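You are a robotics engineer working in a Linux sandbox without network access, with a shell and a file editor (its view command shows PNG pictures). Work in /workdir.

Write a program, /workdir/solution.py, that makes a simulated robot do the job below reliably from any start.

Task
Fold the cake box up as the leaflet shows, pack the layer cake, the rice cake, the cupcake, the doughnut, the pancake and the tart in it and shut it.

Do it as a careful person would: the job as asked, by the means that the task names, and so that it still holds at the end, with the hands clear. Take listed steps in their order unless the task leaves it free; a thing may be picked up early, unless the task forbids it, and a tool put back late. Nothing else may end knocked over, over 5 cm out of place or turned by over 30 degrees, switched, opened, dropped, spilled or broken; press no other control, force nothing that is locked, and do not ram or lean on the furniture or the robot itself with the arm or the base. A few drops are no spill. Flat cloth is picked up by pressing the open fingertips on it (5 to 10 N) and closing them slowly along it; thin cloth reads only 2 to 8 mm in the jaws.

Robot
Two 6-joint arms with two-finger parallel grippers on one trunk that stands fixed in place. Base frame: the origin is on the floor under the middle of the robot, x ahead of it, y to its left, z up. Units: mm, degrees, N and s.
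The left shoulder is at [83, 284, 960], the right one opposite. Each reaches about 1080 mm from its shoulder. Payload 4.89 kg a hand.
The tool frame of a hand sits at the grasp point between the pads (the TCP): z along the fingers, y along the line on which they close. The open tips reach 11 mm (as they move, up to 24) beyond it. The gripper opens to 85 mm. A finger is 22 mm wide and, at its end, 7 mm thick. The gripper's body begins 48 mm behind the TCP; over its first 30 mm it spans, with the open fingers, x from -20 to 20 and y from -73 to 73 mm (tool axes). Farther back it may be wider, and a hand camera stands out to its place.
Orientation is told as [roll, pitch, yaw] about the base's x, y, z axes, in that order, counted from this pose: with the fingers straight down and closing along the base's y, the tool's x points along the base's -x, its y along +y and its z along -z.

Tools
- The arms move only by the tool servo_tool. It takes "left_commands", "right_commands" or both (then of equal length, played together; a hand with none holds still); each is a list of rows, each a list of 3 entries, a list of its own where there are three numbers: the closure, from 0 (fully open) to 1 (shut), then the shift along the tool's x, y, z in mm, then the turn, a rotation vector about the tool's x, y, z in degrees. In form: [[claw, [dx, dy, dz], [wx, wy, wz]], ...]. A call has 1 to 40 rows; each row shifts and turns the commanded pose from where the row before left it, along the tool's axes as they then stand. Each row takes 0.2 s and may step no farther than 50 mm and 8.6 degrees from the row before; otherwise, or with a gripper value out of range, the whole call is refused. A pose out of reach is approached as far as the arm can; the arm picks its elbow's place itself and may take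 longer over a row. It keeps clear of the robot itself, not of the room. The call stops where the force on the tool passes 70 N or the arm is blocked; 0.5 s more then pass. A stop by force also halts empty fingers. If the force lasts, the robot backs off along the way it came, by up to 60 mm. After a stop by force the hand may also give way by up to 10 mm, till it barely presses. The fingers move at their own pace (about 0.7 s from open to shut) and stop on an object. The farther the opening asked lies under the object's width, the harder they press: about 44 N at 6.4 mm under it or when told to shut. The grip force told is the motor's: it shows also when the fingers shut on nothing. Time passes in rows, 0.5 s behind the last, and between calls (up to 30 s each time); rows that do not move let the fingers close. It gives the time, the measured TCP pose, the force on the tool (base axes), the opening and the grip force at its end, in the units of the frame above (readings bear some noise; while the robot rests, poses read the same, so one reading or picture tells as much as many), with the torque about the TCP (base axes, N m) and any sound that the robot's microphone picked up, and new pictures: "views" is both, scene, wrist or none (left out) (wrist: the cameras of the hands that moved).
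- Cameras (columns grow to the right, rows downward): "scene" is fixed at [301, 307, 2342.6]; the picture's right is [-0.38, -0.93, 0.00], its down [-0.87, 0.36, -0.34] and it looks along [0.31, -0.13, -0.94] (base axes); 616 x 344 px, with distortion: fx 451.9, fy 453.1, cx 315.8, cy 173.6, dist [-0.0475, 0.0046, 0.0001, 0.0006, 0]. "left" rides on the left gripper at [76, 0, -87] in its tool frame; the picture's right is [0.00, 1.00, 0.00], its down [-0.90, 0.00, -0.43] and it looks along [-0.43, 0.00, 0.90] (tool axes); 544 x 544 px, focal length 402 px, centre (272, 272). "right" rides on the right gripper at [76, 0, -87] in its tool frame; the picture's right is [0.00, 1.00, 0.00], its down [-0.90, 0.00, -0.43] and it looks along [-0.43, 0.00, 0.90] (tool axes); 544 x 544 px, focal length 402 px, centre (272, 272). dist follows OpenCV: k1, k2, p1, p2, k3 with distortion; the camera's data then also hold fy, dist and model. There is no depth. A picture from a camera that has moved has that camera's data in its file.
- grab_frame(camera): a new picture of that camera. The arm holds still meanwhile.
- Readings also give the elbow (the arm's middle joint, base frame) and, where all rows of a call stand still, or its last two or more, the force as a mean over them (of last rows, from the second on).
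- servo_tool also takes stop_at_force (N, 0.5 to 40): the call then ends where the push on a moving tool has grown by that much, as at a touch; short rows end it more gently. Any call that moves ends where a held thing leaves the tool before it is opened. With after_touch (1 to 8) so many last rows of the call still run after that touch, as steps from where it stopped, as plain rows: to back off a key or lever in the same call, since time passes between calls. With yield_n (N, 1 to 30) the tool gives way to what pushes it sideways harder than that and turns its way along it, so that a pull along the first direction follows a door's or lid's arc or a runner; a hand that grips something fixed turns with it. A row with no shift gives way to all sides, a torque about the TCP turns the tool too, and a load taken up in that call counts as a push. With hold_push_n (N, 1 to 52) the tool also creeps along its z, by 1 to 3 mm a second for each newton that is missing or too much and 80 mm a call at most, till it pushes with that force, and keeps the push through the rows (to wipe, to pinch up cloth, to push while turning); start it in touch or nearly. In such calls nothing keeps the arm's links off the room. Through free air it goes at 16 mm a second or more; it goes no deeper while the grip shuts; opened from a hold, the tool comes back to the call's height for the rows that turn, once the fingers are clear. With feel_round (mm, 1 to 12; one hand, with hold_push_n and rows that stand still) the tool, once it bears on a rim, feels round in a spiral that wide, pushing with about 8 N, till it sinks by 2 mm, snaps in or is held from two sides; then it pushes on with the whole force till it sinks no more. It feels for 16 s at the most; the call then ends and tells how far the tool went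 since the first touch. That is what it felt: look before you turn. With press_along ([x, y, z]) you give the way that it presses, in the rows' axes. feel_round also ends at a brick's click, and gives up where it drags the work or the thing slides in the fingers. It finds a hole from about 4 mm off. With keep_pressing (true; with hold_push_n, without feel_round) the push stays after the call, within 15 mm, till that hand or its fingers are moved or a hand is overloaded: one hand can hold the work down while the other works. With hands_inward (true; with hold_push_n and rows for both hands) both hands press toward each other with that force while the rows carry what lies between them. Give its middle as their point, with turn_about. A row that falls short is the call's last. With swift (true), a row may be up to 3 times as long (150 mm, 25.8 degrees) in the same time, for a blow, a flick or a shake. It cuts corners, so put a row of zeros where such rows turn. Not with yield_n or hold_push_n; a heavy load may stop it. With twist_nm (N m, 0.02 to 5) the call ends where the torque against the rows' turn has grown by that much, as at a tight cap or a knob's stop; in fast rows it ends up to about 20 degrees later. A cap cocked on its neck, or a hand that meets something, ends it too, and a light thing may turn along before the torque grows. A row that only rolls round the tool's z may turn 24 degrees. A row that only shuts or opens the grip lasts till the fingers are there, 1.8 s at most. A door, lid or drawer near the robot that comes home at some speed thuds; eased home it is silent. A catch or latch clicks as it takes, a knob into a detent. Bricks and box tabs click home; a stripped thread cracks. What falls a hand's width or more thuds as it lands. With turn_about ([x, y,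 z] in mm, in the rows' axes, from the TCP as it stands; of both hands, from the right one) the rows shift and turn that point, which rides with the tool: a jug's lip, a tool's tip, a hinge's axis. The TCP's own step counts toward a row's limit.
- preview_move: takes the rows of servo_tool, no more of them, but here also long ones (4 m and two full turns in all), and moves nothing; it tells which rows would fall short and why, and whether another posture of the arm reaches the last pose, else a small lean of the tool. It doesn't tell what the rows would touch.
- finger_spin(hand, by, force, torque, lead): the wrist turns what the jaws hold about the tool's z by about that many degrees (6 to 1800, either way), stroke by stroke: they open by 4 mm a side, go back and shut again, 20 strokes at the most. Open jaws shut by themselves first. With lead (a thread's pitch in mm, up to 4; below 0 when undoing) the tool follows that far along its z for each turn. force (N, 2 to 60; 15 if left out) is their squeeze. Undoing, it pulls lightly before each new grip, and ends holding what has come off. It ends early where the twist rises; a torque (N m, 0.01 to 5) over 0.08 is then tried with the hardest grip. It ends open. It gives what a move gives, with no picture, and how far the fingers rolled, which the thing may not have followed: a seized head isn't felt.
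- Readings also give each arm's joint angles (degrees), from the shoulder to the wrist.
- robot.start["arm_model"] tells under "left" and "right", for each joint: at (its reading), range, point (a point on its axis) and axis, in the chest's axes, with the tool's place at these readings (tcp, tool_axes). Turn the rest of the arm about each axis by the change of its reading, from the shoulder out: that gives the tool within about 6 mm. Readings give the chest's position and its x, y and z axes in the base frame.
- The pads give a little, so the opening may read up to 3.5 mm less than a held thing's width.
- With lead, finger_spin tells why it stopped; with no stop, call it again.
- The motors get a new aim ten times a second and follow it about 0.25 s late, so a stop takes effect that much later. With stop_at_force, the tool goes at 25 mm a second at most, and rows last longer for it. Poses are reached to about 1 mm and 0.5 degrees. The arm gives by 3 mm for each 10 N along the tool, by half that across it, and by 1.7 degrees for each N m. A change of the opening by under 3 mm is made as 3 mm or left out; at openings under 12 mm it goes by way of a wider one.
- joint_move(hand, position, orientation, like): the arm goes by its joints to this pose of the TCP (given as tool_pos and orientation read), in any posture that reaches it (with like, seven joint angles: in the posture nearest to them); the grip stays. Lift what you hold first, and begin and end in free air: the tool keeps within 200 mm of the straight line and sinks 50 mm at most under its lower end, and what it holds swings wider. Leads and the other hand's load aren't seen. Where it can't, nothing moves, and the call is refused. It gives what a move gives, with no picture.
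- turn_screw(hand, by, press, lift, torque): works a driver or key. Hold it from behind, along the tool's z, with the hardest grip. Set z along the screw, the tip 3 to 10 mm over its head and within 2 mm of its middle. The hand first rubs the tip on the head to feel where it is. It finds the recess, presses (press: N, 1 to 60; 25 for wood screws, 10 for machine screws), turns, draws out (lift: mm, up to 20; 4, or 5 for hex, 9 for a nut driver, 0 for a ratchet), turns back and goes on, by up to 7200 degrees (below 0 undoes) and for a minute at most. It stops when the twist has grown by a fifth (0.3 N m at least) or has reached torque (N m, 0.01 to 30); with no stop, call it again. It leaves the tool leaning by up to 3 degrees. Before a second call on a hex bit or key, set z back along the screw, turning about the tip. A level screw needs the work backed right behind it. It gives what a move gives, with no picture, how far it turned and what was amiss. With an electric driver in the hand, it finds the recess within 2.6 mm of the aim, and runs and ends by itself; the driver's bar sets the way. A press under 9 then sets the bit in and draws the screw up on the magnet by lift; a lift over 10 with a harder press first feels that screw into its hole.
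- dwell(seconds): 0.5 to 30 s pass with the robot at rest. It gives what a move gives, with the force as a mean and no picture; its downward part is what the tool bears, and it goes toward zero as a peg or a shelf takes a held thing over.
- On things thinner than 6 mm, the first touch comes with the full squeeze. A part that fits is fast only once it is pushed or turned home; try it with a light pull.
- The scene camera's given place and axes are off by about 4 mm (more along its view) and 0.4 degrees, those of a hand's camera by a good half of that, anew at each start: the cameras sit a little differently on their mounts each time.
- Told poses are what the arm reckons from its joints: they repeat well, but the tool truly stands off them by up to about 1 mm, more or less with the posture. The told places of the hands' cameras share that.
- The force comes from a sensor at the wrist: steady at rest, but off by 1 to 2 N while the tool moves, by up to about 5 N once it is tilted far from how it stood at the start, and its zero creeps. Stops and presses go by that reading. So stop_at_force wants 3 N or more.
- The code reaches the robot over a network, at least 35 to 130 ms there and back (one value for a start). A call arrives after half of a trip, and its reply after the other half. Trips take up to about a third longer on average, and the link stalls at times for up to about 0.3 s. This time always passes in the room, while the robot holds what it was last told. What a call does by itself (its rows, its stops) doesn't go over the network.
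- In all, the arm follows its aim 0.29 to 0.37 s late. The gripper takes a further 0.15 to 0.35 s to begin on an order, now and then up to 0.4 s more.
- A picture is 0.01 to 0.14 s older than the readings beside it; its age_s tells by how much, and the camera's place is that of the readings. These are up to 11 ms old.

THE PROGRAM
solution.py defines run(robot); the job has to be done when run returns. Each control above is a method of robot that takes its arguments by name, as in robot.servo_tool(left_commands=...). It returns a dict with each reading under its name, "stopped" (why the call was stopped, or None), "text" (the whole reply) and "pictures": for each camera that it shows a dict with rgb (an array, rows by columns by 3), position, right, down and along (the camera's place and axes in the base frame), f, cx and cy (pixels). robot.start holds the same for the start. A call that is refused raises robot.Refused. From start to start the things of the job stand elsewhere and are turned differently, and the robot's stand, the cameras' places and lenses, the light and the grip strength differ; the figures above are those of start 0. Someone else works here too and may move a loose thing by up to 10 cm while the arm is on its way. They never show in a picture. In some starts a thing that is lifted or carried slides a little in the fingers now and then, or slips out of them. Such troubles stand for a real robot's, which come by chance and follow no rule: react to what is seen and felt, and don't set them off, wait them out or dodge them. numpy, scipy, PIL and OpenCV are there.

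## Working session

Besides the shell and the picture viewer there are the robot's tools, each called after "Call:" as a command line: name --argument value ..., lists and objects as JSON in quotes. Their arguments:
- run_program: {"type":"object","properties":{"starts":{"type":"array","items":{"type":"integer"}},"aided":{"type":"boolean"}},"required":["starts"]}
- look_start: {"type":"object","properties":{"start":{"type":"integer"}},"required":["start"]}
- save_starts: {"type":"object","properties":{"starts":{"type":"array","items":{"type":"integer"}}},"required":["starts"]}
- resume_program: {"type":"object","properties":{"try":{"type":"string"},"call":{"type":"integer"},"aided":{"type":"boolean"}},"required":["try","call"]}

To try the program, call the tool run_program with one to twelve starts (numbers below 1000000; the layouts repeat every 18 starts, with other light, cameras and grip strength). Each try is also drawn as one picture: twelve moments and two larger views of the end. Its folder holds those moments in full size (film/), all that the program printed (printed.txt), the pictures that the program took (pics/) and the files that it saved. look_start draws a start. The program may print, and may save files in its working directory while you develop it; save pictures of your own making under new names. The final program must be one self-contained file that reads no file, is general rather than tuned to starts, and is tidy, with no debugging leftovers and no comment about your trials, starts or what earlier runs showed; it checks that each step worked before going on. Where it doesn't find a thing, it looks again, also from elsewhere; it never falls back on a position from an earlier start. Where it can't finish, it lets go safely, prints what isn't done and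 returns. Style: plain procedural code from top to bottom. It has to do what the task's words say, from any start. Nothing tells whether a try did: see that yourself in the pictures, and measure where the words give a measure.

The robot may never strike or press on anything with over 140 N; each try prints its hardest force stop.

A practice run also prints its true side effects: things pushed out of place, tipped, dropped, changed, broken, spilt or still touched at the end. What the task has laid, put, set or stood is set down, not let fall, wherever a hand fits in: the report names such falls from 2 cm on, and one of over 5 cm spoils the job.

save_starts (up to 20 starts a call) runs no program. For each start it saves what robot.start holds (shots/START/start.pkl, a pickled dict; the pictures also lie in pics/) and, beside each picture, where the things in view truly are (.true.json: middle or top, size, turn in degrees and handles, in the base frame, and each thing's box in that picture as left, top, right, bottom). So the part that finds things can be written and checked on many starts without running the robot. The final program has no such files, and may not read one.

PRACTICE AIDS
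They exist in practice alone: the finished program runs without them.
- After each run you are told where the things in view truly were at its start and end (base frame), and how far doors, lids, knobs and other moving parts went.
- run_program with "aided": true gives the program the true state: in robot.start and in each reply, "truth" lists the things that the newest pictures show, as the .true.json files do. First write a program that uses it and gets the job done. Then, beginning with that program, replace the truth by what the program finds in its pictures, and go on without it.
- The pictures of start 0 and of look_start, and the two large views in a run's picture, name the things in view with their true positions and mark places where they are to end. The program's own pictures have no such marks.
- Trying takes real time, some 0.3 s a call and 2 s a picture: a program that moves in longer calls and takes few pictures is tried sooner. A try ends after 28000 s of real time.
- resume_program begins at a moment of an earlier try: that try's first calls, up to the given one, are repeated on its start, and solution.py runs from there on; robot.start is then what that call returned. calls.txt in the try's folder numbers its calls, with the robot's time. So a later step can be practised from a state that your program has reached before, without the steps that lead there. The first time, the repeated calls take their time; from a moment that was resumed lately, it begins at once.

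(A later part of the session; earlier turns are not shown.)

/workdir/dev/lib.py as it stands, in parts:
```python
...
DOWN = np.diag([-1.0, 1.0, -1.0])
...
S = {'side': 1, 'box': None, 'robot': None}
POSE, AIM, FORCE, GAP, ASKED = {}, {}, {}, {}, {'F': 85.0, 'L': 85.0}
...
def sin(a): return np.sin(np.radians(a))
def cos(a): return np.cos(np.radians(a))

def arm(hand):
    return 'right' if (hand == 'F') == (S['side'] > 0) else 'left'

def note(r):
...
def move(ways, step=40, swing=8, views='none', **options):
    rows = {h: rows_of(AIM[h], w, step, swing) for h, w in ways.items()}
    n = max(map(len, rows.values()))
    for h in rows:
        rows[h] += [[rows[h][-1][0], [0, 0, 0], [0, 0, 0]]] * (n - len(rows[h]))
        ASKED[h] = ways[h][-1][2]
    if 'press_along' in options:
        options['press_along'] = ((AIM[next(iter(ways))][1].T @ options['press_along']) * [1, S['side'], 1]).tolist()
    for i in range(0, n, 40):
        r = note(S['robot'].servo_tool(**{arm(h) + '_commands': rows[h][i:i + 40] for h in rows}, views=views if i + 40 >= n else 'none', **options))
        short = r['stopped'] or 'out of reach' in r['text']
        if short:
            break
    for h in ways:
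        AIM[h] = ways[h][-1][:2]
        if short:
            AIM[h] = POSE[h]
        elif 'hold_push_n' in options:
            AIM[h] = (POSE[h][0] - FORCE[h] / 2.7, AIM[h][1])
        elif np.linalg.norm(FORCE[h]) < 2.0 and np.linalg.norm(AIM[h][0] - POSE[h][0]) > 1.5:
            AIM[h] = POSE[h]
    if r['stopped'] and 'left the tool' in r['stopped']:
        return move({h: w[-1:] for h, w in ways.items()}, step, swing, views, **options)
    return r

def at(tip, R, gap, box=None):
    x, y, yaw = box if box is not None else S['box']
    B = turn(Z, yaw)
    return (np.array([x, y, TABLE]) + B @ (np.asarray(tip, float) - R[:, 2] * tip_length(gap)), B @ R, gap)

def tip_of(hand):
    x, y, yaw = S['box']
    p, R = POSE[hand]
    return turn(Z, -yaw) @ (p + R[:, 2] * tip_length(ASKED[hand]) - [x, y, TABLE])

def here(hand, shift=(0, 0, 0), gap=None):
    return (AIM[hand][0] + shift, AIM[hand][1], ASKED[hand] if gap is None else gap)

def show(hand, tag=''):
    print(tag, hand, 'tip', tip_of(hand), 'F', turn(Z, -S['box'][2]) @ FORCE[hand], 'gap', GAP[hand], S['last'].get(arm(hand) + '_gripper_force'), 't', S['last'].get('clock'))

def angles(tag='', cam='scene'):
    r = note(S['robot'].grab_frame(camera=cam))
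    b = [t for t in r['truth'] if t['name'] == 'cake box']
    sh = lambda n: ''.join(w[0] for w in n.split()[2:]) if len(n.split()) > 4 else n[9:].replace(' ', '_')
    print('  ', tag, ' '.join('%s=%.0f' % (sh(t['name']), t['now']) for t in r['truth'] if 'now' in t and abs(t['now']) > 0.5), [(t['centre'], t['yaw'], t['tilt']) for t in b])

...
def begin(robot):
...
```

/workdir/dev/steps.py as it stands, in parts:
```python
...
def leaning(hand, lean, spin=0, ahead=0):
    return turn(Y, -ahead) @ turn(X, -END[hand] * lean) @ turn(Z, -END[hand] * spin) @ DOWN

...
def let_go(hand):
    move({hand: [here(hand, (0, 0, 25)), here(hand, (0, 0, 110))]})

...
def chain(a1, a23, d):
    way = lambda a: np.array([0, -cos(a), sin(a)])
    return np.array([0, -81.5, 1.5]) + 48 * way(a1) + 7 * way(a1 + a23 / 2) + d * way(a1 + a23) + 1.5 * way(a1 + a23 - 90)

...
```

```bash
cd /workdir && sed -n 1,45p runs/015_start0/calls.txt | tr '\n' ';'
cat > dev/run1.py <<'E'

def probe(hand, hinge, out, length, R, face, press, angs):
    hinge, out = np.array([*hinge, 0.0]), np.array([*out, 0.0])
    outside = hinge + out * (length + face + 9)
    move({hand: [at(outside + 70 * Z, R, 0)]})
    move({hand: [at(outside + 8 * Z, R, 0)]})
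    move({hand: [at(outside - 8 * Z, R, 0)]}, step=3, stop_at_force=4)
    low = tip_of(hand)[2]; show(hand, 'low')
    move({hand: [at(outside - 16 * out + low * Z, R, 0)]}, step=1.5, stop_at_force=4); show(hand, 'edge')
    miss = (tip_of(hand) - hinge) @ out - face - length
    arc = lambda a, p=press: at(hinge + out * (miss + length * cos(a) + 1.5 * sin(a) + face - p) + Z * (low + length * sin(a)), R, 0)
    for p in (press / 2, press):
        move({hand: [arc(0, p)] * 2}); show(hand, 'p%.0f' % p); show('F')
    for a in angs:
        move({hand: [arc(a)]}); show(hand, 'a%.0f' % a); angles()
    move({hand: [at(outside + 22 * Z, R, 0)]}); angles('rest')

def run(robot):
    begin(robot)
    probe('L', (96.5, 35), (1, 0), 48.2, DOWN, 11, 8, (1, 2, 3, 5, 8, 12))
    probe('L', (96.5, -5), (1, 0), 48.2, DOWN, 11, 8, (1, 2, 3, 5, 8, 12))
E
cat dev/lib.py dev/steps.py dev/run1.py > solution.py
```

```text
1 5.3 s servo_tool;2 7.0 s servo_tool;3 8.8 s servo_tool;4 13.9 s servo_tool;5 15.4 s servo_tool;6 15.5 s grab_frame;7 17.1 s servo_tool;8 20.6 s servo_tool;9 22.5 s servo_tool;10 24.4 s servo_tool;11 27.6 s servo_tool;12 28.8 s servo_tool;13 30.7 s servo_tool;14 33.0 s servo_tool;15 36.2 s servo_tool;16 36.2 s grab_frame;17 37.4 s servo_tool;18 37.5 s grab_frame;19 43.6 s servo_tool;20 49.2 s dwell;21 49.3 s grab_frame;22 52.3 s servo_tool;23 52.4 s grab_frame;24 54.8 s servo_tool;25 55.9 s servo_tool;26 57.6 s servo_tool;27 59.2 s servo_tool;28 62.4 s servo_tool;29 62.5 s grab_frame;30 63.6 s servo_tool;31 64.5 s servo_tool;32 66.2 s servo_tool;33 68.6 s servo_tool;34 71.8 s servo_tool;35 71.9 s grab_frame;36 73.0 s servo_tool;37 73.9 s servo_tool;38 75.6 s servo_tool;39 78.2 s servo_tool;40 81.3 s servo_tool;41 81.4 s grab_frame;42 82.5 s servo_tool;43 82.6 s grab_frame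;44 88.8 s servo_tool;45 94.3 s dwell;
```

Call:
resume_program --try "runs/015_start0" --call 22 --aided true

```text
start 0: the program ran to its end; ended at 86 s after 40 calls; force stops 0; side effects: kuih box is still touched; picture: runs/016_start0/film.png
truly, at the start (base frame, mm): cake box middle [842.0, 8.0, 741.0], turned 17.0 degrees; layer cake middle [879.0, 631.0, 765.0], turned 155.0 degrees; cake box inside top [841.0, 10.0, 743.0], turned 17.0 degrees; rice cake middle [758.0, -331.0, 765.0], turned -52.0 degrees; cupcake middle [831.0, 561.0, 767.0], turned 143.0 degrees; doughnut middle [833.0, -290.0, 760.0], turned -64.0 degrees; pancake middle [782.0, 491.0, 761.0], turned 158.0 degrees; tart middle [908.0, -250.0, 761.0], turned -49.0 degrees; cake box lid flap middle [751.0, 297.0, 741.0], turned to 0.0 degrees (shut 90.0, open 0.0); cake box left lid wing middle [674.0, 175.0, 741.0], turned to 0.0 degrees (shut 90.0, open 0.0); cake box lid middle [780.0, 205.0, 741.0], turned to 0.0 degrees (shut 90.0, open 0.0); leaf board middle [831.0, 561.0, 745.0], turned 148.0 degrees; cake box right lid wing middle [885.0, 241.0, 741.0], turned to 0.0 degrees (shut 90.0, open 0.0); cake box left back ear middle [695.0, 72.0, 741.0], turned to 0.0 degrees (shut 90.0, open 0.0); cake box back wall middle [810.0, 109.0, 741.0], turned to -0.0 degrees (shut 90.0, open 0.0)
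truly, at the end (base frame, mm): cake box middle [665.0, 5.0, 741.0], turned 1.0 degrees; layer cake middle [879.0, 631.0, 765.0], turned 155.0 degrees; cake box inside top [665.0, 7.0, 743.0], turned 1.0 degrees; rice cake middle [758.0, -331.0, 765.0], turned -52.0 degrees; cupcake middle [831.0, 561.0, 767.0], turned 143.0 degrees; doughnut middle [833.0, -290.0, 760.0], turned -64.0 degrees; pancake middle [782.0, 491.0, 761.0], turned 158.0 degrees; tart middle [908.0, -250.0, 761.0], turned -49.0 degrees; cake box right side middle [786.0, 7.0, 742.0], turned to 0.0 degrees (shut 90.0, open 0.0); cake box front wall middle [666.0, -100.0, 742.0], turned to 0.0 degrees (shut 90.0, open 0.0); cake box wall top middle [666.0, -128.0, 742.0], turned to 0.0 degrees (shut 90.0, open 0.0); cake box left side middle [565.0, 4.0, 765.0], turned to 82.2 degrees (shut 90.0, open 0.0); cake box right front ear middle [787.0, -101.0, 742.0], turned to 0.0 degrees (shut 90.0, open 0.0); cake box inner wall middle [667.0, -155.0, 742.0], turned to 0.1 degrees (shut 90.0, open 0.0); cake box right back ear middle [784.0, 112.0, 742.0], turned to 0.0 degrees (shut 90.0, open 0.0); cake box back wall middle [664.0, 111.0, 742.0], turned to 0.0 degrees (shut 90.0, open 0.0)
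truly, parts that move: cake box lid flap turns from 90 (shut) to 0 (open) degrees: 0 at the start, 0 to 0 on the way, 0 at the end; cake box left lid wing turns from 90 (shut) to 0 (open) degrees: 0 at the start, 0 to 0 on the way, 0 at the end; cake box lid turns from 90 (shut) to 0 (open) degrees: 0 at the start, 0 to 0 on the way, 0 at the end; cake box right lid wing turns from 90 (shut) to 0 (open) degrees: 0 at the start, 0 to 0 on the way, 0 at the end; cake box left back ear turns from 90 (shut) to 0 (open) degrees: 0 at the start, -13.9 to 0 on the way, -0.5 at the end; cake box back wall turns from 90 (shut) to 0 (open) degrees: -0 at the start, -0 to -0 on the way, 0 at the end; cake box right front ear turns from 90 (shut) to 0 (open) degrees: -0 at the start, -0 to -0 on the way, 0 at the end; cake box inner wall turns from 90 (shut) to 0 (open) degrees: 0 at the start, 0 to 0.1 on the way, 0.1 at the end
low L tip [164.8  35.3   0.1] F [-0.1  0.6  1.4] gap 0.0 34.3 t 57.5
edge L tip [154.8  35.3  -0.2] F [0.9 0.2 0.3] gap 0.0 34.0 t 59.8
p4 L tip [155.   35.4   1.3] F [11.  -1.2  0.1] gap 0.0 34.2 t 61.0
 F tip [ -0.3 -24.5   7.6] F [-3.6 -3.5 41. ] gap 31.7 6.5 t 61.0
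p8 L tip [153.3  36.8   2.3] F [18.   0.9 -1. ] gap 0.0 34.2 t 62.1
 F tip [ -1.1 -24.3   7.6] F [-5.3 -3.7 40.6] gap 31.7 6.8 t 62.1
a1 L tip [153.   36.9   3.6] F [17.7  2.5 -1.6] gap 0.0 34.2 t 63.0
    right_side=4 left_side=82 [([666.0, 5.0, 741.0], 0.0, 0)]
a2 L tip [152.9  37.1   3.9] F [16.   3.4 -1.3] gap 0.0 34.2 t 64.1
    right_side=4 left_side=82 [([666.0, 5.0, 741.0], 0.0, 0)]
a3 L tip [152.8  37.1   4.2] F [15.9  3.2 -1.4] gap 0.0 33.9 t 65.1
    right_side=5 left_side=82 [([666.0, 5.0, 741.0], 0.0, 0)]
a5 L tip [152.6  37.1   5.4] F [15.7  3.3 -1.4] gap 0.0 33.5 t 66.1
    right_side=6 left_side=82 [([666.0, 5.0, 741.0], 0.0, 0)]
a8 L tip [152.4  37.3   8. ] F [15.7  3.2 -1.5] gap 0.0 34.0 t 67.2
    right_side=9 left_side=82 [([666.0, 5.0, 741.0], 0.0, 0)]
a12 L tip [151.8  37.2  10.7] F [15.2  3.4 -1.3] gap 0.0 33.8 t 68.2
    right_side=13 left_side=82 [([666.0, 5.0, 741.0], 0.0, 0)]
   rest left_side=82 [([666.0, 5.0, 741.0], 0.0, 0)]
low L tip [164.8  -5.2   0. ] F [-0.   0.5  1.5] gap 0.0 34.4 t 73.4
edge L tip [154.3  -5.4  -0.2] F [ 0.2 -0.4  0.7] gap 0.0 34.5 t 76.0
p4 L tip [153.9  -4.7   1.5] F [11.4 -2.5 -0.1] gap 0.0 34.4 t 77.1
 F tip [ -1.1 -24.2   7.6] F [-5.  -3.6 41.1] gap 31.7 6.8 t 77.1
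p8 L tip [153.1  -3.4   2.4] F [19.6 -0.2 -0.2] gap 0.0 33.8 t 78.2
 F tip [ -1.9 -23.8   7.4] F [-6.1 -3.3 41. ] gap 31.7 7.0 t 78.2
a1 L tip [153.   -3.4   2.9] F [18.6 -0.5 -1.3] gap 0.0 33.6 t 79.1
    right_side=3 left_side=82 [([665.0, 5.0, 741.0], 0.0, 0)]
a2 L tip [152.9  -3.4   3.4] F [18.7 -0.4 -1.2] gap 0.0 34.3 t 80.2
    right_side=4 left_side=82 [([665.0, 5.0, 741.0], 0.0, 0)]
a3 L tip [152.9  -3.5   4.1] F [18.8 -0.5 -1.3] gap 0.0 33.7 t 81.3
    right_side=5 left_side=82 [([665.0, 5.0, 741.0], 1.0, 0)]
a5 L tip [152.5  -3.2   5.5] F [18.6 -1.  -1.2] gap 0.0 33.9 t 82.3
    right_side=7 left_side=82 [([665.0, 5.0, 741.0], 1.0, 0)]
a8 L tip [152.2  -3.2   7.8] F [18.6 -1.  -0.8] gap 0.0 34.6 t 83.4
    right_side=9 left_side=82 [([665.0, 5.0, 741.0], 1.0, 0)]
a12 L tip [151.6  -3.   11. ] F [17.1 -0.9 -1.4] gap 0.0 34.4 t 84.4
    right_side=13 left_side=82 [([665.0, 5.0, 741.0], 1.0, 0)]
   rest left_side=82 [([665.0, 5.0, 741.0], 1.0, 0)]
```

```bash
cd /workdir
cat >> dev/steps.py <<'E'

def way(a):
    return np.array([0, -cos(a), sin(a)])

def finger(point, gap, lean, across):
    R = leaning('F', lean)
    return at(point - R[:, 1] * across, R, gap)

def raise_front():
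    corner = -84 * X
    start = corner + [0, -205, -12]
    move({'F': [finger(start + 100 * Z, 0, 45, 7), finger(start + 20 * Z, 0, 45, 7)]})
    move({'F': [finger(start - 8 * Z, 0, 45, 7)]}, step=4, stop_at_force=4); show('F', 'low')
    move({'F': [finger(corner + [0, -176, -20], 0, 45, 7), finger(corner + [0, -166, 0], 0, 45, 7)]}, step=5); show('F', 'under'); angles()
    move({'F': [finger(chain(a, 10, 30) + corner * np.interp(a, [15, 50], [1, 0]), 0, np.interp(a, [30, 90], [45, 15]), 7) for a in range(0, 46, 3)]}); show('F', '45'); angles()
    move({'F': [finger(chain(a, 10, 33) + corner * np.interp(a, [15, 50], [1, 0]), np.interp(a, [50, 80], [0, 42]), np.interp(a, [30, 90], [45, 15]), 7 + np.interp(a, [50, 80], [0, 21])) for a in range(48, 91, 3)]}); show('F', '90'); angles()

def roll_front():
    for part in ((15, 25, 35, 45), (55, 65, 75, 85, 90)):
        move({'F': [finger(chain(90, a, 35), 42, np.interp(a, [10, 80], [15, 0]), 28) for a in part]}, step=4); show('F', part[-1]); angles()
    def pinch(a):
        p = chain(90, 90, 0) * [0, 0, 0] + [0, -74.5, 49.5] + 36 * way(90 + a) + 1.5 * way(a)
        gap = p[1] + 84
        return finger(p, gap, 0, gap / 2)
    for part in ((95, 105, 115, 125), (135, 145, 150), (160, 165), (172, 180)):
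        move({'F': [pinch(a) for a in part]}, step=3); show('F', part[-1]); angles()
E
cat > dev/run1.py <<'E'

def run(robot):
    begin(robot)
    raise_front()
    roll_front()
    move({'F': [here('F', gap=30)] * 4}); angles('open')
    move({'F': [here('F', (0, 0, 100))]}, views='both'); angles('up')
E
cat dev/lib.py dev/steps.py dev/run1.py > solution.py
```

```text
(no output)
```

Call:
resume_program --try "runs/015_start0" --call 75 --aided true

```text
start 0: the program ran to its end; ended at 185 s after 27 calls; force stops 0; side effects: kuih box is still touched; picture: runs/017_start0/film.png
truly, at the start (base frame, mm): cake box middle [842.0, 8.0, 741.0], turned 17.0 degrees; layer cake middle [879.0, 631.0, 765.0], turned 155.0 degrees; cake box inside top [841.0, 10.0, 743.0], turned 17.0 degrees; rice cake middle [758.0, -331.0, 765.0], turned -52.0 degrees; cupcake middle [831.0, 561.0, 767.0], turned 143.0 degrees; doughnut middle [833.0, -290.0, 760.0], turned -64.0 degrees; pancake middle [782.0, 491.0, 761.0], turned 158.0 degrees; tart middle [908.0, -250.0, 761.0], turned -49.0 degrees; cake box lid flap middle [751.0, 297.0, 741.0], turned to 0.0 degrees (shut 90.0, open 0.0); cake box left lid wing middle [674.0, 175.0, 741.0], turned to 0.0 degrees (shut 90.0, open 0.0); cake box lid middle [780.0, 205.0, 741.0], turned to 0.0 degrees (shut 90.0, open 0.0); leaf board middle [831.0, 561.0, 745.0], turned 148.0 degrees; cake box right lid wing middle [885.0, 241.0, 741.0], turned to 0.0 degrees (shut 90.0, open 0.0); cake box left back ear middle [695.0, 72.0, 741.0], turned to 0.0 degrees (shut 90.0, open 0.0); cake box back wall middle [810.0, 109.0, 741.0], turned to -0.0 degrees (shut 90.0, open 0.0)
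truly, at the end (base frame, mm): cake box middle [665.0, 6.0, 741.0], turned 2.0 degrees; layer cake middle [879.0, 631.0, 765.0], turned 155.0 degrees; cake box inside top [665.0, 7.0, 743.0], turned 2.0 degrees; rice cake middle [758.0, -331.0, 765.0], turned -52.0 degrees; cupcake middle [831.0, 561.0, 767.0], turned 143.0 degrees; doughnut middle [833.0, -290.0, 760.0], turned -64.0 degrees; pancake middle [782.0, 491.0, 761.0], turned 158.0 degrees; tart middle [908.0, -250.0, 761.0], turned -49.0 degrees; cake box inner wall middle [668.0, -98.0, 809.0], turned to 2.6 degrees (shut 90.0, open 0.0); cake box back wall middle [662.0, 111.0, 741.0], turned to 0.0 degrees (shut 90.0, open 0.0); cake box right back ear middle [735.0, 88.0, 769.0], turned to 85.5 degrees (shut 90.0, open 0.0); cake box left back ear middle [589.0, 86.0, 769.0], turned to 80.4 degrees (shut 90.0, open 0.0); cake box wall top middle [668.0, -104.0, 783.0], turned to 48.6 degrees (shut 90.0, open 0.0); cake box right side middle [764.0, 9.0, 765.0], turned to 82.7 degrees (shut 90.0, open 0.0); cake box left side middle [565.0, 3.0, 765.0], turned to 82.7 degrees (shut 90.0, open 0.0); cake box front wall middle [668.0, -91.0, 761.0], turned to 52.6 degrees (shut 90.0, open 0.0)
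truly, parts that move: cake box lid flap turns from 90 (shut) to 0 (open) degrees: 0 at the start, 0 to 0 on the way, 0 at the end; cake box left lid wing turns from 90 (shut) to 0 (open) degrees: 0 at the start, 0 to 0 on the way, 0 at the end; cake box lid turns from 90 (shut) to 0 (open) degrees: 0 at the start, 0 to 0 on the way, -0 at the end; cake box right lid wing turns from 90 (shut) to 0 (open) degrees: 0 at the start, 0 to 0 on the way, 0 at the end; cake box left back ear turns from 90 (shut) to 0 (open) degrees: 0 at the start, -0.5 to 153.6 on the way, 80.4 at the end; cake box back wall turns from 90 (shut) to 0 (open) degrees: -0 at the start, -0 to -0 on the way, 0 at the end; cake box front wall turns from 90 (shut) to 0 (open) degrees: 0 at the start, 0 to 94.6 on the way, 52.6 at the end; cake box left side turns from 90 (shut) to 0 (open) degrees: 82.3 at the start, 77 to 90.4 on the way, 82.7 at the end
low F tip [ -86.  -209.8  -14.4] F [-4.5 -2.5 -0.2] gap 0.0 35.4 t 152.4
under F tip [ -82.4 -171.4   -5.1] F [-1.1 -3.9 -2.1] gap 0.0 35.2 t 155.5
    rbe=86 inner_wall=4 lbe=80 wall_top=4 right_side=78 lfe=85 left_side=77 [([664.0, 5.0, 741.0], 2.0, 0)]
45 F tip [ -11.2 -143.2   60.4] F [-1.6 -2.7 -2.5] gap 0.0 35.6 t 159.6
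    inner_wall=6 wall_top=7 rbe=86 front_wall=47 lbe=80 right_side=78 lfe=85 [([664.0, 5.0, 741.0], 2.0, 0)]
90 F tip [   0.9 -103.3   82.2] F [-1.2 -1.7  0.2] gap 41.8 0.1 t 163.4
    inner_wall=5 front_wall=90 rbe=86 lbe=80 right_side=78 rfe=90 lfe=90 left_side=77 [([665.0, 5.0, 741.0], 2.0, 0)]
45 F tip [  1.2 -82.5  80.2] F [-0.2 -2.2  3.5] gap 42.1 0.0 t 165.8
    inner_wall=13 front_wall=95 rbe=86 lbe=80 right_side=78 lfe=112 left_side=77 [([665.0, 5.0, 741.0], 2.0, 0)]
90 F tip [  1.9 -68.2  60.4] F [ 0.4 -0.3  8. ] gap 42.5 1.2 t 168.4
    inner_wall=13 wall_top=58 front_wall=94 rbe=86 lbe=80 right_side=79 left_side=79 [([665.0, 5.0, 741.0], 2.0, 0)]
   ! stopped in row 12 (right hand): the held thing left the tool; the commanded pose is now the measured one
125 F tip [  2.2 -64.9  35.6] F [ 1.7 -8.1 11.7] gap 42.8 7.0 t 174.0
    wall_top=69 inner_wall=9 front_wall=92 rbe=86 lbe=80 right_side=84 left_side=83 [([665.0, 6.0, 741.0], 2.0, 0)]
150 F tip [  1.9 -70.8  29.6] F [-0.3 -8.3 21.5] gap 33.5 22.4 t 176.1
    wall_top=71 inner_wall=12 front_wall=92 rbe=86 lbe=80 right_side=85 left_side=84 [([665.0, 6.0, 741.0], 2.0, 0)]
165 F tip [  2.1 -72.2  27.9] F [-2.  -1.4 26.3] gap 32.4 27.4 t 177.5
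    wall_top=76 inner_wall=8 front_wall=91 rbe=86 lbe=80 right_side=86 left_side=86 [([665.0, 6.0, 741.0], 2.0, 0)]
180 F tip [  2.2 -75.9  24.8] F [-0.2  0.8 22.1] gap 33.5 25.6 t 178.7
    wall_top=90 inner_wall=3 front_wall=86 rbe=86 lbe=80 right_side=88 left_side=88 [([665.0, 6.0, 741.0], 2.0, 0)]
   ! stopped in row 4 (right hand): the held thing left the tool; the commanded pose is now the measured one
   open wall_top=94 front_wall=84 inner_wall=10 rbe=86 lbe=80 right_side=90 left_side=90 [([665.0, 6.0, 741.0], 2.0, 0)]
   ! stopped in row 3 (right hand): the held thing left the tool; the commanded pose is now the measured one
   up inner_wall=3 rbe=86 lbe=80 wall_top=49 right_side=83 left_side=83 front_wall=53 [([665.0, 6.0, 741.0], 2.0, 0)]
```

```bash
cd /workdir && ls runs/017_start0/film runs/017_start0/pics | head -60; python3 -c "
from PIL import Image
print(Image.open('runs/017_start0/film.png').size)
import glob
print([Image.open(f).size for f in sorted(glob.glob('runs/017_start0/film/*'))])"
```

```text
runs/017_start0/film:
00_49s.png
01_69s.png
02_81s.png
03_103s.png
04_120s.png
05_146s.png
06_156s.png
07_166s.png
08_174s.png
09_179s.png
10_183s.png
11_185s.png

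runs/017_start0/pics:
098_scene.json
098_scene.png
102_scene.json
102_scene.png
104_scene.json
104_scene.png
106_scene.json
106_scene.png
108_scene.json
108_scene.png
110_scene.json
110_scene.png
113_scene.json
113_scene.png
115_scene.json
115_scene.png
117_scene.json
117_scene.png
119_scene.json
119_scene.png
122_scene.json
122_scene.png
123_right.json
123_right.png
123_scene.json
123_scene.png
124_right.json
124_right.png
124_scene.json
124_scene.png
125_scene.json
125_scene.png
(1280, 1000)
[(640, 400), (640, 400), (640, 400), (640, 400), (640, 400), (640, 400), (640, 400), (640, 400), (640, 400), (640, 400), (640, 400), (640, 400)]
```

View /workdir/runs/017_start0/film.png

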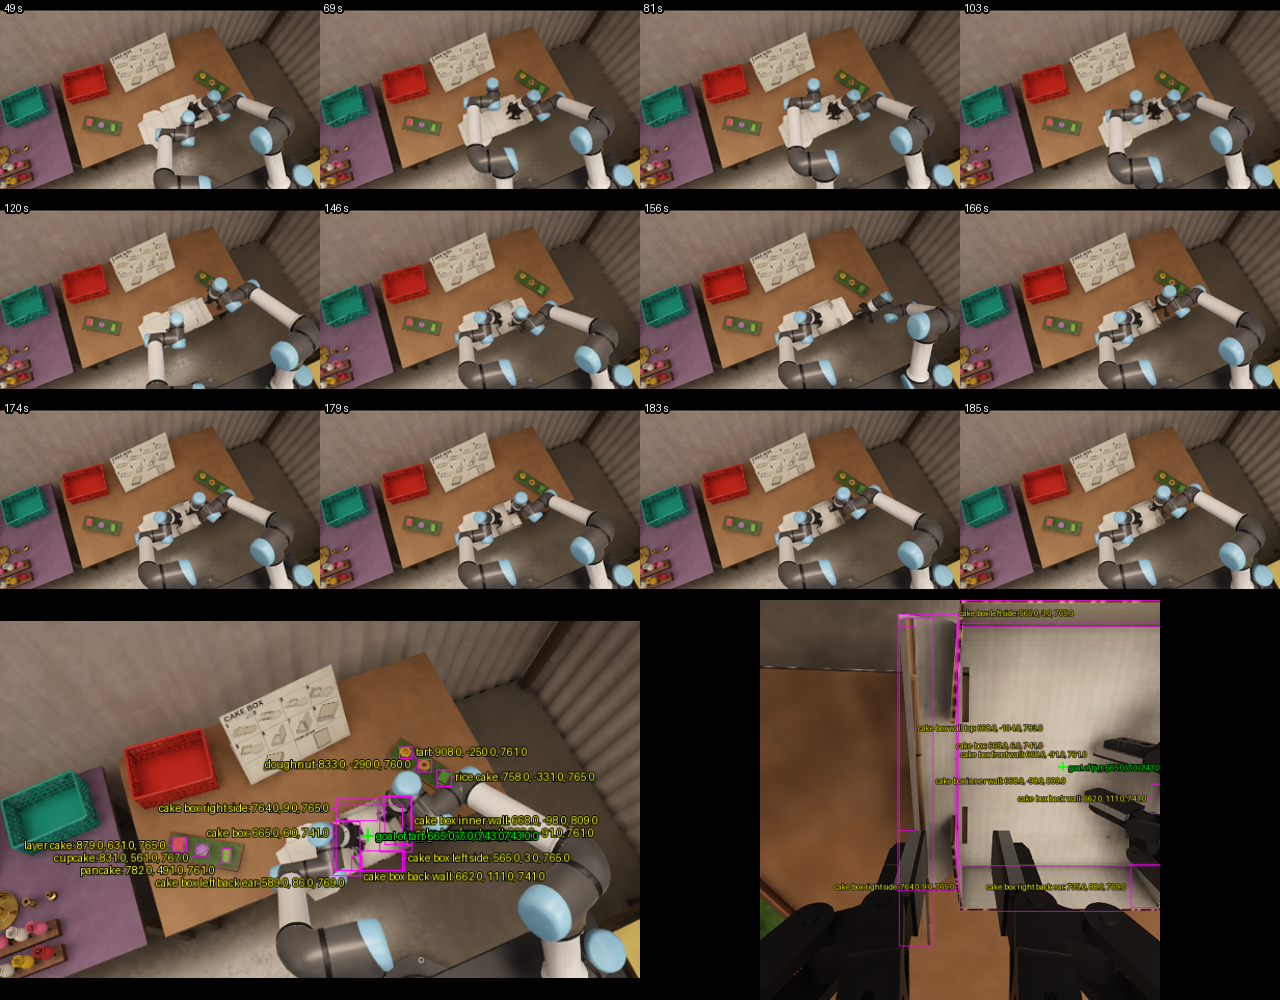

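```bash
cd /workdir
python3 - <<'E'
s=open('dev/steps.py').read()
s=s[:s.index('def raise_front')]
s+='''def raise_front():
    corner = -84 * X
    start = corner + [0, -205, -12]
    move({'F': [finger(start + 100 * Z, 0, 45, 7), finger(start + 20 * Z, 0, 45, 7)]})
    move({'F': [finger(start - 8 * Z, 0, 45, 7)]}, step=4, stop_at_force=4); show('F', 'low')
    move({'F': [finger(corner + [0, -176, -20], 0, 45, 7), finger(corner + [0, -166, 0], 0, 45, 7)]}, step=5)
    move({'F': [finger(chain(a, 10, 33) + corner * np.interp(a, [15, 50], [1, 0]), 0, np.interp(a, [30, 90], [45, 30]), 7) for a in range(0, 91, 4)]}); show('F', '90'); angles(cam=arm('F'))
    for part in ((15, 25, 35, 45), (55, 65, 75), (85, 95), (105, 115, 125)):
        move({'F': [finger(chain(92, a, 35), 0, np.interp(a, [10, 90], [30, 0]), np.interp(a, [85, 100], [7, -7])) for a in part]}, step=4); show('F', part[-1]); angles(cam=arm('F'))
    note(S['robot'].dwell(seconds=3))
    move({'F': [finger(chain(a1, a, 38), 0, 0, 7) for a1, a in ((90, 100), (90, 80), (80, 65), (65, 55), (45, 45))]}, step=8); show('F', 'free'); angles(cam=arm('F'))

def roll_front():
    move({'F': [finger(chain(42, 42, 38), 56, 45, 28)] * 3})
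    move({'F': [finger(chain(a1, a, 34), 56, 45, 28) for a1, a in ((50, 50), (65, 60), (80, 70), (90, 80), (90, 90))]}, step=6); show('F', 'straddle'); angles(cam=arm('F'))
    def pinch(a):
        p, lean = chain(90, a, 34), (180 - a) / 2
        gap = (p[1] + 83.5) / cos(lean)
        return finger(p, gap, lean, gap / 2)
    for part in ((97, 104, 111, 118, 125), (131, 137, 143, 150), (155, 160, 165), (172, 180, 180)):
        move({'F': [pinch(a) for a in part]}, step=3); show('F', part[-1]); angles(cam=arm('F'))
'''
open('dev/steps.py','w').write(s)
s=open('dev/lib.py').read()
s=s.replace("""    for i in range(0, n, 40):
        r = note(S['robot'].servo_tool(**{arm(h) + '_commands': rows[h][i:i + 40] for h in rows}, views=views if i + 40 >= n else 'none', **options))
        short = r['stopped'] or 'out of reach' in r['text']
        if short:
            break
""","""    for i in range(0, n, 40):
        r = note(S['robot'].servo_tool(**{arm(h) + '_commands': rows[h][i:i + 40] for h in rows}, views=views if i + 40 >= n else 'none', **options))
        short = r['stopped'] or 'out of reach' in r['text']
        if short:
            break
""")
s=s.replace("""        return move({h: w[-1:] for h, w in ways.items()}, step, swing, views, **options)""","""        near = {h: int(np.argmin([np.linalg.norm(p - POSE[h][0]) for p, _, _ in w])) for h, w in ways.items()}
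        return move({h: w[min(near[h] + 1, len(w) - 1):] for h, w in ways.items()}, step, swing, views, **options)""")
open('dev/lib.py','w').write(s)
E
cat dev/lib.py dev/steps.py dev/run1.py > solution.py
```

```text
(no output)
```

Call:
resume_program --try "runs/015_start0" --call 75 --aided true

```text
start 0: the program ran to its end; ended at 200 s after 33 calls; force stops 0; side effects: kuih box is still touched; picture: runs/018_start0/film.png
truly, at the start (base frame, mm): cake box middle [842.0, 8.0, 741.0], turned 17.0 degrees; layer cake middle [879.0, 631.0, 765.0], turned 155.0 degrees; cake box inside top [841.0, 10.0, 743.0], turned 17.0 degrees; rice cake middle [758.0, -331.0, 765.0], turned -52.0 degrees; cupcake middle [831.0, 561.0, 767.0], turned 143.0 degrees; doughnut middle [833.0, -290.0, 760.0], turned -64.0 degrees; pancake middle [782.0, 491.0, 761.0], turned 158.0 degrees; tart middle [908.0, -250.0, 761.0], turned -49.0 degrees; cake box lid flap middle [751.0, 297.0, 741.0], turned to 0.0 degrees (shut 90.0, open 0.0); cake box left lid wing middle [674.0, 175.0, 741.0], turned to 0.0 degrees (shut 90.0, open 0.0); cake box lid middle [780.0, 205.0, 741.0], turned to 0.0 degrees (shut 90.0, open 0.0); leaf board middle [831.0, 561.0, 745.0], turned 148.0 degrees; cake box right lid wing middle [885.0, 241.0, 741.0], turned to 0.0 degrees (shut 90.0, open 0.0); cake box left back ear middle [695.0, 72.0, 741.0], turned to 0.0 degrees (shut 90.0, open 0.0); cake box back wall middle [810.0, 109.0, 741.0], turned to -0.0 degrees (shut 90.0, open 0.0)
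truly, at the end (base frame, mm): cake box middle [665.0, 6.0, 741.0], turned 2.0 degrees; layer cake middle [879.0, 631.0, 765.0], turned 155.0 degrees; cake box inside top [665.0, 7.0, 743.0], turned 2.0 degrees; rice cake middle [758.0, -331.0, 765.0], turned -52.0 degrees; cupcake middle [831.0, 561.0, 767.0], turned 143.0 degrees; doughnut middle [833.0, -290.0, 760.0], turned -64.0 degrees; pancake middle [782.0, 491.0, 761.0], turned 158.0 degrees; tart middle [908.0, -250.0, 761.0], turned -49.0 degrees; cake box back wall middle [662.0, 111.0, 741.0], turned to 0.0 degrees (shut 90.0, open 0.0); cake box inner wall middle [668.0, -85.0, 799.0], turned to 66.2 degrees (shut 90.0, open 0.0); cake box right back ear middle [736.0, 88.0, 769.0], turned to 85.5 degrees (shut 90.0, open 0.0); cake box left back ear middle [590.0, 86.0, 769.0], turned to 80.4 degrees (shut 90.0, open 0.0); cake box wall top middle [668.0, -105.0, 784.0], turned to 29.5 degrees (shut 90.0, open 0.0); cake box right side middle [765.0, 8.0, 765.0], turned to 82.7 degrees (shut 90.0, open 0.0); cake box left side middle [565.0, 3.0, 765.0], turned to 82.7 degrees (shut 90.0, open 0.0); cake box front wall middle [668.0, -90.0, 761.0], turned to 53.9 degrees (shut 90.0, open 0.0)
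truly, parts that move: cake box lid flap turns from 90 (shut) to 0 (open) degrees: 0 at the start, 0 to 0 on the way, 0 at the end; cake box left lid wing turns from 90 (shut) to 0 (open) degrees: 0 at the start, 0 to 0 on the way, 0 at the end; cake box lid turns from 90 (shut) to 0 (open) degrees: 0 at the start, 0 to 0 on the way, 0 at the end; cake box right lid wing turns from 90 (shut) to 0 (open) degrees: 0 at the start, 0 to 0 on the way, 0 at the end; cake box left back ear turns from 90 (shut) to 0 (open) degrees: 0 at the start, 0 to 80.4 on the way, 80.4 at the end; cake box back wall turns from 90 (shut) to 0 (open) degrees: -0 at the start, -0 to -0 on the way, 0 at the end; cake box left front ear turns from 90 (shut) to 0 (open) degrees: 84.6 at the start, 84.6 to 117.9 on the way, 89.5 at the end; cake box right back ear turns from 90 (shut) to 0 (open) degrees: 85.5 at the start, 85.5 to 85.5 on the way, 85.5 at the end
low F tip [ -86.  -209.8  -14.4] F [-4.5 -2.5 -0.2] gap 0.0 35.4 t 152.4
90 F tip [  1.3 -86.   86.4] F [-0.7 -2.4 -0.6] gap 0.0 35.6 t 160.9
    inner_wall=6 wall_top=7 front_wall=86 rbe=86 lbe=80 right_side=78 rfe=88 [([664.0, 5.0, 741.0], 2.0, 0)]
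45 F tip [  1.4 -59.6  81.4] F [ 1.2 -2.6  3.8] gap 0.0 35.1 t 163.5
    inner_wall=13 wall_top=19 front_wall=95 rbe=86 lbe=80 rfe=118 right_side=77 [([664.0, 5.0, 741.0], 2.0, 0)]
75 F tip [  1.5 -48.1  66.8] F [-0.2 -0.4  5.2] gap 0.0 35.0 t 165.5
    inner_wall=13 wall_top=48 front_wall=95 rbe=86 lbe=80 rfe=117 lfe=113 [([664.0, 5.0, 741.0], 2.0, 0)]
95 F tip [  2.3 -41.9  60. ] F [ -0.8 -13.9  17.8] gap 0.0 35.0 t 167.6
    inner_wall=24 wall_top=51 front_wall=95 rbe=86 lbe=80 rfe=118 lfe=117 [([664.0, 5.0, 741.0], 2.0, 0)]
125 F tip [  2.8 -39.9  55.6] F [ -5.3 -10.7  45.2] gap 0.0 33.5 t 169.6
    inner_wall=44 wall_top=41 front_wall=94 rbe=86 lbe=80 rfe=118 lfe=117 [([664.0, 6.0, 741.0], 2.0, 0)]
free F tip [   1.2 -126.7   80.2] F [0.  0.7 0.3] gap 0.0 35.3 t 177.4
    inner_wall=24 wall_top=26 rbe=86 lbe=80 front_wall=54 right_side=83 left_side=83 [([665.0, 6.0, 741.0], 2.0, 0)]
straddle F tip [  0.9 -62.8  38.1] F [-1.4 -2.9  1.9] gap 56.9 1.3 t 184.4
    wall_top=45 inner_wall=36 front_wall=91 rfe=97 lfe=97 rbe=86 lbe=80 [([665.0, 6.0, 741.0], 2.0, 0)]
   ! stopped in row 5 (right hand): the held thing left the tool; the commanded pose is now the measured one
125 F tip [  0.4 -64.5  25.9] F [ 0.9 -0.5  3.9] gap 41.8 2.1 t 188.7
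    wall_top=51 inner_wall=71 front_wall=90 lfe=93 rfe=93 rbe=86 lbe=80 [([665.0, 6.0, 741.0], 2.0, 0)]
   ! stopped in row 4 (right hand): the held thing left the tool; the commanded pose is now the measured one
150 F tip [  0.3 -69.3  20. ] F [-0.7  2.3  1.9] gap 28.8 2.2 t 193.0
    wall_top=46 inner_wall=100 front_wall=88 lfe=89 rfe=89 rbe=86 lbe=80 [([665.0, 6.0, 741.0], 2.0, 0)]
165 F tip [  0.1 -72.6  18. ] F [-0.3  3.2  2.5] gap 20.2 5.2 t 194.4
    wall_top=50 inner_wall=111 front_wall=89 lfe=90 rfe=90 rbe=86 lbe=80 [([665.0, 6.0, 741.0], 2.0, 0)]
180 F tip [  0.3 -77.2  16.5] F [1.4 4.5 2.9] gap 10.4 6.0 t 195.8
    wall_top=56 inner_wall=121 front_wall=90 lfe=90 rfe=90 rbe=86 lbe=80 [([665.0, 6.0, 741.0], 2.0, 0)]
   open wall_top=48 inner_wall=112 front_wall=89 lfe=90 rfe=90 rbe=86 lbe=80 [([665.0, 6.0, 741.0], 2.0, 0)]
   up inner_wall=66 rbe=86 lbe=80 wall_top=30 right_side=83 left_side=83 front_wall=54 [([665.0, 6.0, 741.0], 2.0, 0)]
```

```bash
cd /workdir && python3 - <<'E'
s=open('dev/steps.py').read()
s=s.replace("((15, 25, 35, 45), (55, 65, 75), (85, 95), (105, 115, 125))","((15, 25, 35, 45), (55, 65, 75), (85, 95), (105, 115))")
s+='''
def nudge_sides():
    for sx in (1, -1):
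        spot = lambda x, z: at((sx * x, -45, z), DOWN, 0)
        move({'F': [spot(130, 80), spot(130, 36)]})
        move({'F': [spot(106, 36)] * 3}, step=8); show('F', 'nudge')
        move({'F': [spot(125, 36), spot(125, 80)]}); angles()

def press_top():
    let_go('L')
    R = leaning('L', 40, 90)
    spot = lambda z: at(np.array([50, -78, z]) - R[:, 0] * 11 * np.sign(-R[2, 0]), R, 0)
    move({'L': [spot(120), spot(62)]})
    move({'L': [spot(45)]}, step=2, stop_at_force=4); show('L', 'touch'); angles(cam=arm('F'))
    for k in range(4):
        move({'L': [here('L', -4 * Z)] * 3}); show('L', 'press'); show('F'); angles(cam=arm('F'))
    move({'L': [spot(120)]})
'''
open('dev/steps.py','w').write(s)
E
cat > dev/run1.py <<'E'

def run(robot):
    begin(robot)
    nudge_sides()
    raise_front()
    roll_front()
    press_top()
    move({'F': [here('F', gap=30)] * 4}); angles('open')
    move({'F': [here('F', (0, 0, 100))]}, views='both'); angles('up')
E
cat dev/lib.py dev/steps.py dev/run1.py > solution.py
```

```text
(no output)
```

Call:
resume_program --try "runs/015_start0" --call 75 --aided true

```text
start 0: the program ran to its end; ended at 218 s after 52 calls; force stops 1, the hardest at 70 N; side effects: none; picture: runs/019_start0/film.png
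truly, at the start (base frame, mm): cake box middle [842.0, 8.0, 741.0], turned 17.0 degrees; layer cake middle [879.0, 631.0, 765.0], turned 155.0 degrees; cake box inside top [841.0, 10.0, 743.0], turned 17.0 degrees; rice cake middle [758.0, -331.0, 765.0], turned -52.0 degrees; cupcake middle [831.0, 561.0, 767.0], turned 143.0 degrees; doughnut middle [833.0, -290.0, 760.0], turned -64.0 degrees; pancake middle [782.0, 491.0, 761.0], turned 158.0 degrees; tart middle [908.0, -250.0, 761.0], turned -49.0 degrees; cake box lid flap middle [751.0, 297.0, 741.0], turned to 0.0 degrees (shut 90.0, open 0.0); cake box left lid wing middle [674.0, 175.0, 741.0], turned to 0.0 degrees (shut 90.0, open 0.0); cake box lid middle [780.0, 205.0, 741.0], turned to 0.0 degrees (shut 90.0, open 0.0); leaf board middle [831.0, 561.0, 745.0], turned 148.0 degrees; cake box right lid wing middle [885.0, 241.0, 741.0], turned to 0.0 degrees (shut 90.0, open 0.0); cake box left back ear middle [695.0, 72.0, 741.0], turned to 0.0 degrees (shut 90.0, open 0.0); cake box back wall middle [810.0, 109.0, 741.0], turned to -0.0 degrees (shut 90.0, open 0.0)
truly, at the end (base frame, mm): cake box middle [718.0, -2.0, 742.0], turned -3.0 degrees; layer cake middle [879.0, 631.0, 765.0], turned 155.0 degrees; cake box inside top [718.0, 0.0, 743.0], turned -3.0 degrees; rice cake middle [758.0, -331.0, 765.0], turned -52.0 degrees; cupcake middle [831.0, 561.0, 767.0], turned 143.0 degrees; doughnut middle [833.0, -290.0, 760.0], turned -64.0 degrees; pancake middle [782.0, 491.0, 761.0], turned 158.0 degrees; tart middle [908.0, -250.0, 761.0], turned -49.0 degrees; cake box inner wall middle [713.0, -86.0, 793.0], turned to 61.6 degrees (shut 90.0, open 0.0); cake box wall top middle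 [712.0, -110.0, 784.0], turned to 49.6 degrees (shut 90.0, open 0.0); cake box left front ear middle [643.0, -79.0, 769.0], turned to 84.2 degrees (shut 90.0, open 0.0); cake box front wall middle [713.0, -97.0, 761.0], turned to 55.1 degrees (shut 90.0, open 0.0); cake box left side middle [618.0, 4.0, 766.0], turned to 83.5 degrees (shut 90.0, open 0.0); cake box right front ear middle [783.0, -87.0, 769.0], turned to 83.7 degrees (shut 90.0, open 0.0); cake box right side middle [817.0, -7.0, 766.0], turned to 83.7 degrees (shut 90.0, open 0.0); cake box right back ear middle [794.0, 75.0, 768.0], turned to 84.6 degrees (shut 90.0, open 0.0)
truly, parts that move: cake box lid flap turns from 90 (shut) to 0 (open) degrees: 0 at the start, 0 to 0 on the way, 0 at the end; cake box left lid wing turns from 90 (shut) to 0 (open) degrees: 0 at the start, 0 to 0 on the way, 0 at the end; cake box lid turns from 90 (shut) to 0 (open) degrees: 0 at the start, 0 to 0 on the way, -0 at the end; cake box right lid wing turns from 90 (shut) to 0 (open) degrees: 0 at the start, 0 to 0 on the way, 0 at the end; cake box left back ear turns from 90 (shut) to 0 (open) degrees: 0 at the start, 0 to 80.4 on the way, 79.7 at the end; cake box back wall turns from 90 (shut) to 0 (open) degrees: -0 at the start, -1.3 to -0 on the way, -0 at the end; cake box left front ear turns from 90 (shut) to 0 (open) degrees: 84.6 at the start, 84.2 to 127.7 on the way, 84.2 at the end; cake box right back ear turns from 90 (shut) to 0 (open) degrees: 85.5 at the start, 84.6 to 85.5 on the way, 84.6 at the end
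85 [([686.0, 37.0, 744.0], 16.0, 2)]
   ! stops so far: 1, the hardest at 70 N
180 F tip [  1.  -74.3  21.5] F [-0.3  7.7 10.9] gap 13.7 17.7 t 201.7
    lfe=90 wall_top=71 inner_wall=103 front_wall=89 lbe=80 left_side=90 rbe=85 [([701.0, 12.0, 741.0], 6.0, 0)]
   ! stops so far: 1, the hardest at 70 N
   ! left hand out of reach, approached as far as the arm can: row 3 (row 3: the arm would meet the other arm; short by 14.0 mm and 1.0 degrees)
   ! stops so far: 1, the hardest at 70 N
   ! stops so far: 1, the hardest at 70 N
touch L tip [ 43.5 -65.9 123. ] F [0.8 1.2 1.3] gap 0.0 35.2 t 206.5
    lfe=90 wall_top=70 inner_wall=105 front_wall=90 left_side=90 rfe=90 right_side=90 lbe=80 [([713.0, -1.0, 742.0], 0.0, 0)]
   ! stops so far: 1, the hardest at 70 N
press L tip [ 43.4 -66.  118.7] F [ 0.9 -0.4  1.1] gap 0.0 35.7 t 207.9
 F tip [  4.5 -83.8  19.9] F [-0.  -0.1 -0.3] gap 11.9 7.8 t 207.9
    lfe=90 wall_top=70 inner_wall=105 front_wall=90 left_side=90 rfe=90 right_side=90 lbe=80 [([713.0, -2.0, 742.0], 0.0, 0)]
   ! stops so far: 1, the hardest at 70 N
press L tip [ 43.4 -66.  114.6] F [ 0.7 -0.5  1.6] gap 0.0 35.7 t 209.4
 F tip [  4.5 -83.9  19.9] F [ 0.1  0.2 -0.9] gap 11.9 7.3 t 209.4
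    lfe=90 wall_top=70 inner_wall=105 front_wall=90 left_side=89 rfe=90 right_side=90 lbe=80 [([713.0, -2.0, 742.0], 0.0, 0)]
   ! stops so far: 1, the hardest at 70 N
press L tip [ 43.4 -66.  110.6] F [ 0.9 -0.3  1.7] gap 0.0 35.7 t 210.8
 F tip [  4.5 -83.8  19.9] F [ 0.4  0.3 -0.7] gap 11.9 7.6 t 210.8
    lfe=90 wall_top=70 inner_wall=105 front_wall=90 left_side=89 rfe=90 right_side=90 lbe=80 [([713.0, -2.0, 742.0], 0.0, 0)]
   ! stops so far: 1, the hardest at 70 N
press L tip [ 43.5 -66.  106.6] F [ 0.5 -0.5  1.1] gap 0.0 34.9 t 212.2
 F tip [  4.5 -83.9  19.9] F [ 0.3 -0.4 -0.6] gap 11.9 7.2 t 212.2
    lfe=90 wall_top=70 inner_wall=105 front_wall=90 left_side=89 rfe=90 right_side=90 lbe=80 [([713.0, -2.0, 742.0], 0.0, 0)]
   ! stops so far: 1, the hardest at 70 N
   ! right hand out of reach, approached as far as the arm can: row 1 (row 1: the arm can't take that pose from this posture; short by 0.0 mm and 4.0 degrees)
   ! stops so far: 1, the hardest at 70 N
   open lfe=89 wall_top=62 inner_wall=78 front_wall=86 left_side=89 rfe=89 right_side=89 rbe=85 [([723.0, -11.0, 742.0], -2.0, 0)]
   ! stops so far: 1, the hardest at 70 N
   up inner_wall=62 wall_top=50 lfe=84 front_wall=55 left_side=84 rfe=84 right_side=84 rbe=85 [([718.0, -2.0, 742.0], -3.0, 0)]
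```

```bash
cd /workdir && grep -v 'stops so far' runs/019_start0/printed.txt | head -42
```

```text
nudge F tip [107.7 -44.6  36. ] F [ 7.1  0.3 -0.5] gap 0.0 33.4 t 152.2
    rbe=86 lbe=80 right_side=83 rfe=84 left_side=77 lfe=85 [([664.0, 5.0, 741.0], 2.0, 0)]
nudge F tip [-107.7  -44.7   35.7] F [-4.8 -0.3  1.6] gap 0.0 33.6 t 158.1
    rbe=86 lbe=80 left_side=83 lfe=85 right_side=83 rfe=84 [([664.0, 5.0, 741.0], 2.0, 0)]
low F tip [ -84.4 -209.2  -11.8] F [-1.2 -0.8 -0.7] gap 0.0 35.6 t 163.7
   ! stopped in row 7 (right hand): the force on the tool passed its limit at 70 N (the readings are from after the stop); the commanded pose is now the measured one
90 F tip [  0.8 -87.9  90.3] F [-3.8 -5.3  7. ] gap 0.0 35.3 t 171.0
    inner_wall=12 wall_top=13 left_side=82 lbe=80 lfe=84 front_wall=65 rbe=85 [([685.0, 38.0, 741.0], 16.0, 0)]
45 F tip [  0.7 -61.   80.7] F [ 0.1 -2.   0.9] gap 0.0 35.3 t 173.6
    inner_wall=6 wall_top=7 lfe=90 left_side=82 front_wall=90 lbe=80 rbe=85 [([685.0, 38.0, 741.0], 16.0, 0)]
75 F tip [  0.8 -50.3  69.2] F [ 0.4 -3.9  7.3] gap 0.0 35.4 t 175.6
    inner_wall=12 wall_top=19 lfe=117 front_wall=94 left_side=81 lbe=80 rbe=85 [([685.0, 38.0, 741.0], 16.0, 0)]
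95 F tip [  0.8 -39.3  55.7] F [-1.3 -4.8  7.3] gap 0.0 35.3 t 177.7
    inner_wall=10 wall_top=62 lfe=124 front_wall=95 left_side=78 lbe=80 rbe=85 [([685.0, 38.0, 741.0], 16.0, 0)]
115 F tip [  0.7 -37.4  54.7] F [-4.5 -8.4 30.7] gap 0.0 33.4 t 179.3
    inner_wall=7 wall_top=64 lfe=126 front_wall=96 left_side=78 lbe=80 rbe=85 [([685.0, 39.0, 741.0], 16.0, 0)]
free F tip [  -0.  -128.3   81.2] F [ 0.9  0.2 -0.7] gap 0.0 35.8 t 187.8
    inner_wall=2 left_side=79 lbe=80 wall_top=37 lfe=85 front_wall=54 rbe=85 [([685.0, 39.0, 741.0], 16.0, 0)]
straddle F tip [ -0.1 -61.6  39.2] F [-3.4 -1.4  5.6] gap 57.2 3.7 t 194.8
    lfe=97 wall_top=63 front_wall=86 inner_wall=6 left_side=81 lbe=80 rbe=85 [([685.0, 39.0, 741.0], 16.0, 0)]
125 F tip [  0.7 -62.6  37.1] F [-4.8  0.3 23.5] gap 43.6 9.5 t 196.6
    lfe=95 wall_top=95 front_wall=80 inner_wall=10 left_side=90 lbe=80 rbe=85 [([685.0, 39.0, 741.0], 16.0, 0)]
150 F tip [  1.3 -61.   42.1] F [-9.6 14.8 43.7] gap 32.0 18.2 t 198.8
    lfe=89 wall_top=89 inner_wall=21 front_wall=80 left_side=90 lbe=80 back_wall=-1 rbe=85 [([686.0, 38.0, 742.0], 16.0, 0)]
165 F tip [  2.  -60.1  43.9] F [-8.7 25.2 50. ] gap 24.1 19.9 t 200.3
    wall_top=78 lfe=89 inner_wall=43 front_wall=81 left_side=90 lbe=80 back_wall=-1 rbe=85 [([686.0, 37.0, 744.0], 16.0, 2)]
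180 F tip [  1.  -74.3  21.5] F [-0.3  7.7 10.9] gap 13.7 17.7 t 201.7
    lfe=90 wall_top=71 inner_wall=103 front_wall=89 lbe=80 left_side=90 rbe=85 [([701.0, 12.0, 741.0], 6.0, 0)]
   ! left hand out of reach, approached as far as the arm can: row 3 (row 3: the arm would meet the other arm; short by 14.0 mm and 1.0 degrees)
touch L tip [ 43.5 -65.9 123. ] F [0.8 1.2 1.3] gap 0.0 35.2 t 206.5
    lfe=90 wall_top=70 inner_wall=105 front_wall=90 left_side=90 rfe=90 right_side=90 lbe=80 [([713.0, -1.0, 742.0], 0.0, 0)]
press L tip [ 43.4 -66.  118.7] F [ 0.9 -0.4  1.1] gap 0.0 35.7 t 207.9
 F tip [  4.5 -83.8  19.9] F [-0.  -0.1 -0.3] gap 11.9 7.8 t 207.9
    lfe=90 wall_top=70 inner_wall=105 front_wall=90 left_side=90 rfe=90 right_side=90 lbe=80 [([713.0, -2.0, 742.0], 0.0, 0)]
press L tip [ 43.4 -66.  114.6] F [ 0.7 -0.5  1.6] gap 0.0 35.7 t 209.4
 F tip [  4.5 -83.9  19.9] F [ 0.1  0.2 -0.9] gap 11.9 7.3 t 209.4
    lfe=90 wall_top=70 inner_wall=105 front_wall=90 left_side=89 rfe=90 right_side=90 lbe=80 [([713.0, -2.0, 742.0], 0.0, 0)]
press L tip [ 43.4 -66.  110.6] F [ 0.9 -0.3  1.7] gap 0.0 35.7 t 210.8
 F tip [  4.5 -83.8  19.9] F [ 0.4  0.3 -0.7] gap 11.9 7.6 t 210.8
    lfe=90 wall_top=70 inner_wall=105 front_wall=90 left_side=89 rfe=90 right_side=90 lbe=80 [([713.0, -2.0, 742.0], 0.0, 0)]
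press L tip [ 43.5 -66.  106.6] F [ 0.5 -0.5  1.1] gap 0.0 34.9 t 212.2
 F tip [  4.5 -83.9  19.9] F [ 0.3 -0.4 -0.6] gap 11.9 7.2 t 212.2
```

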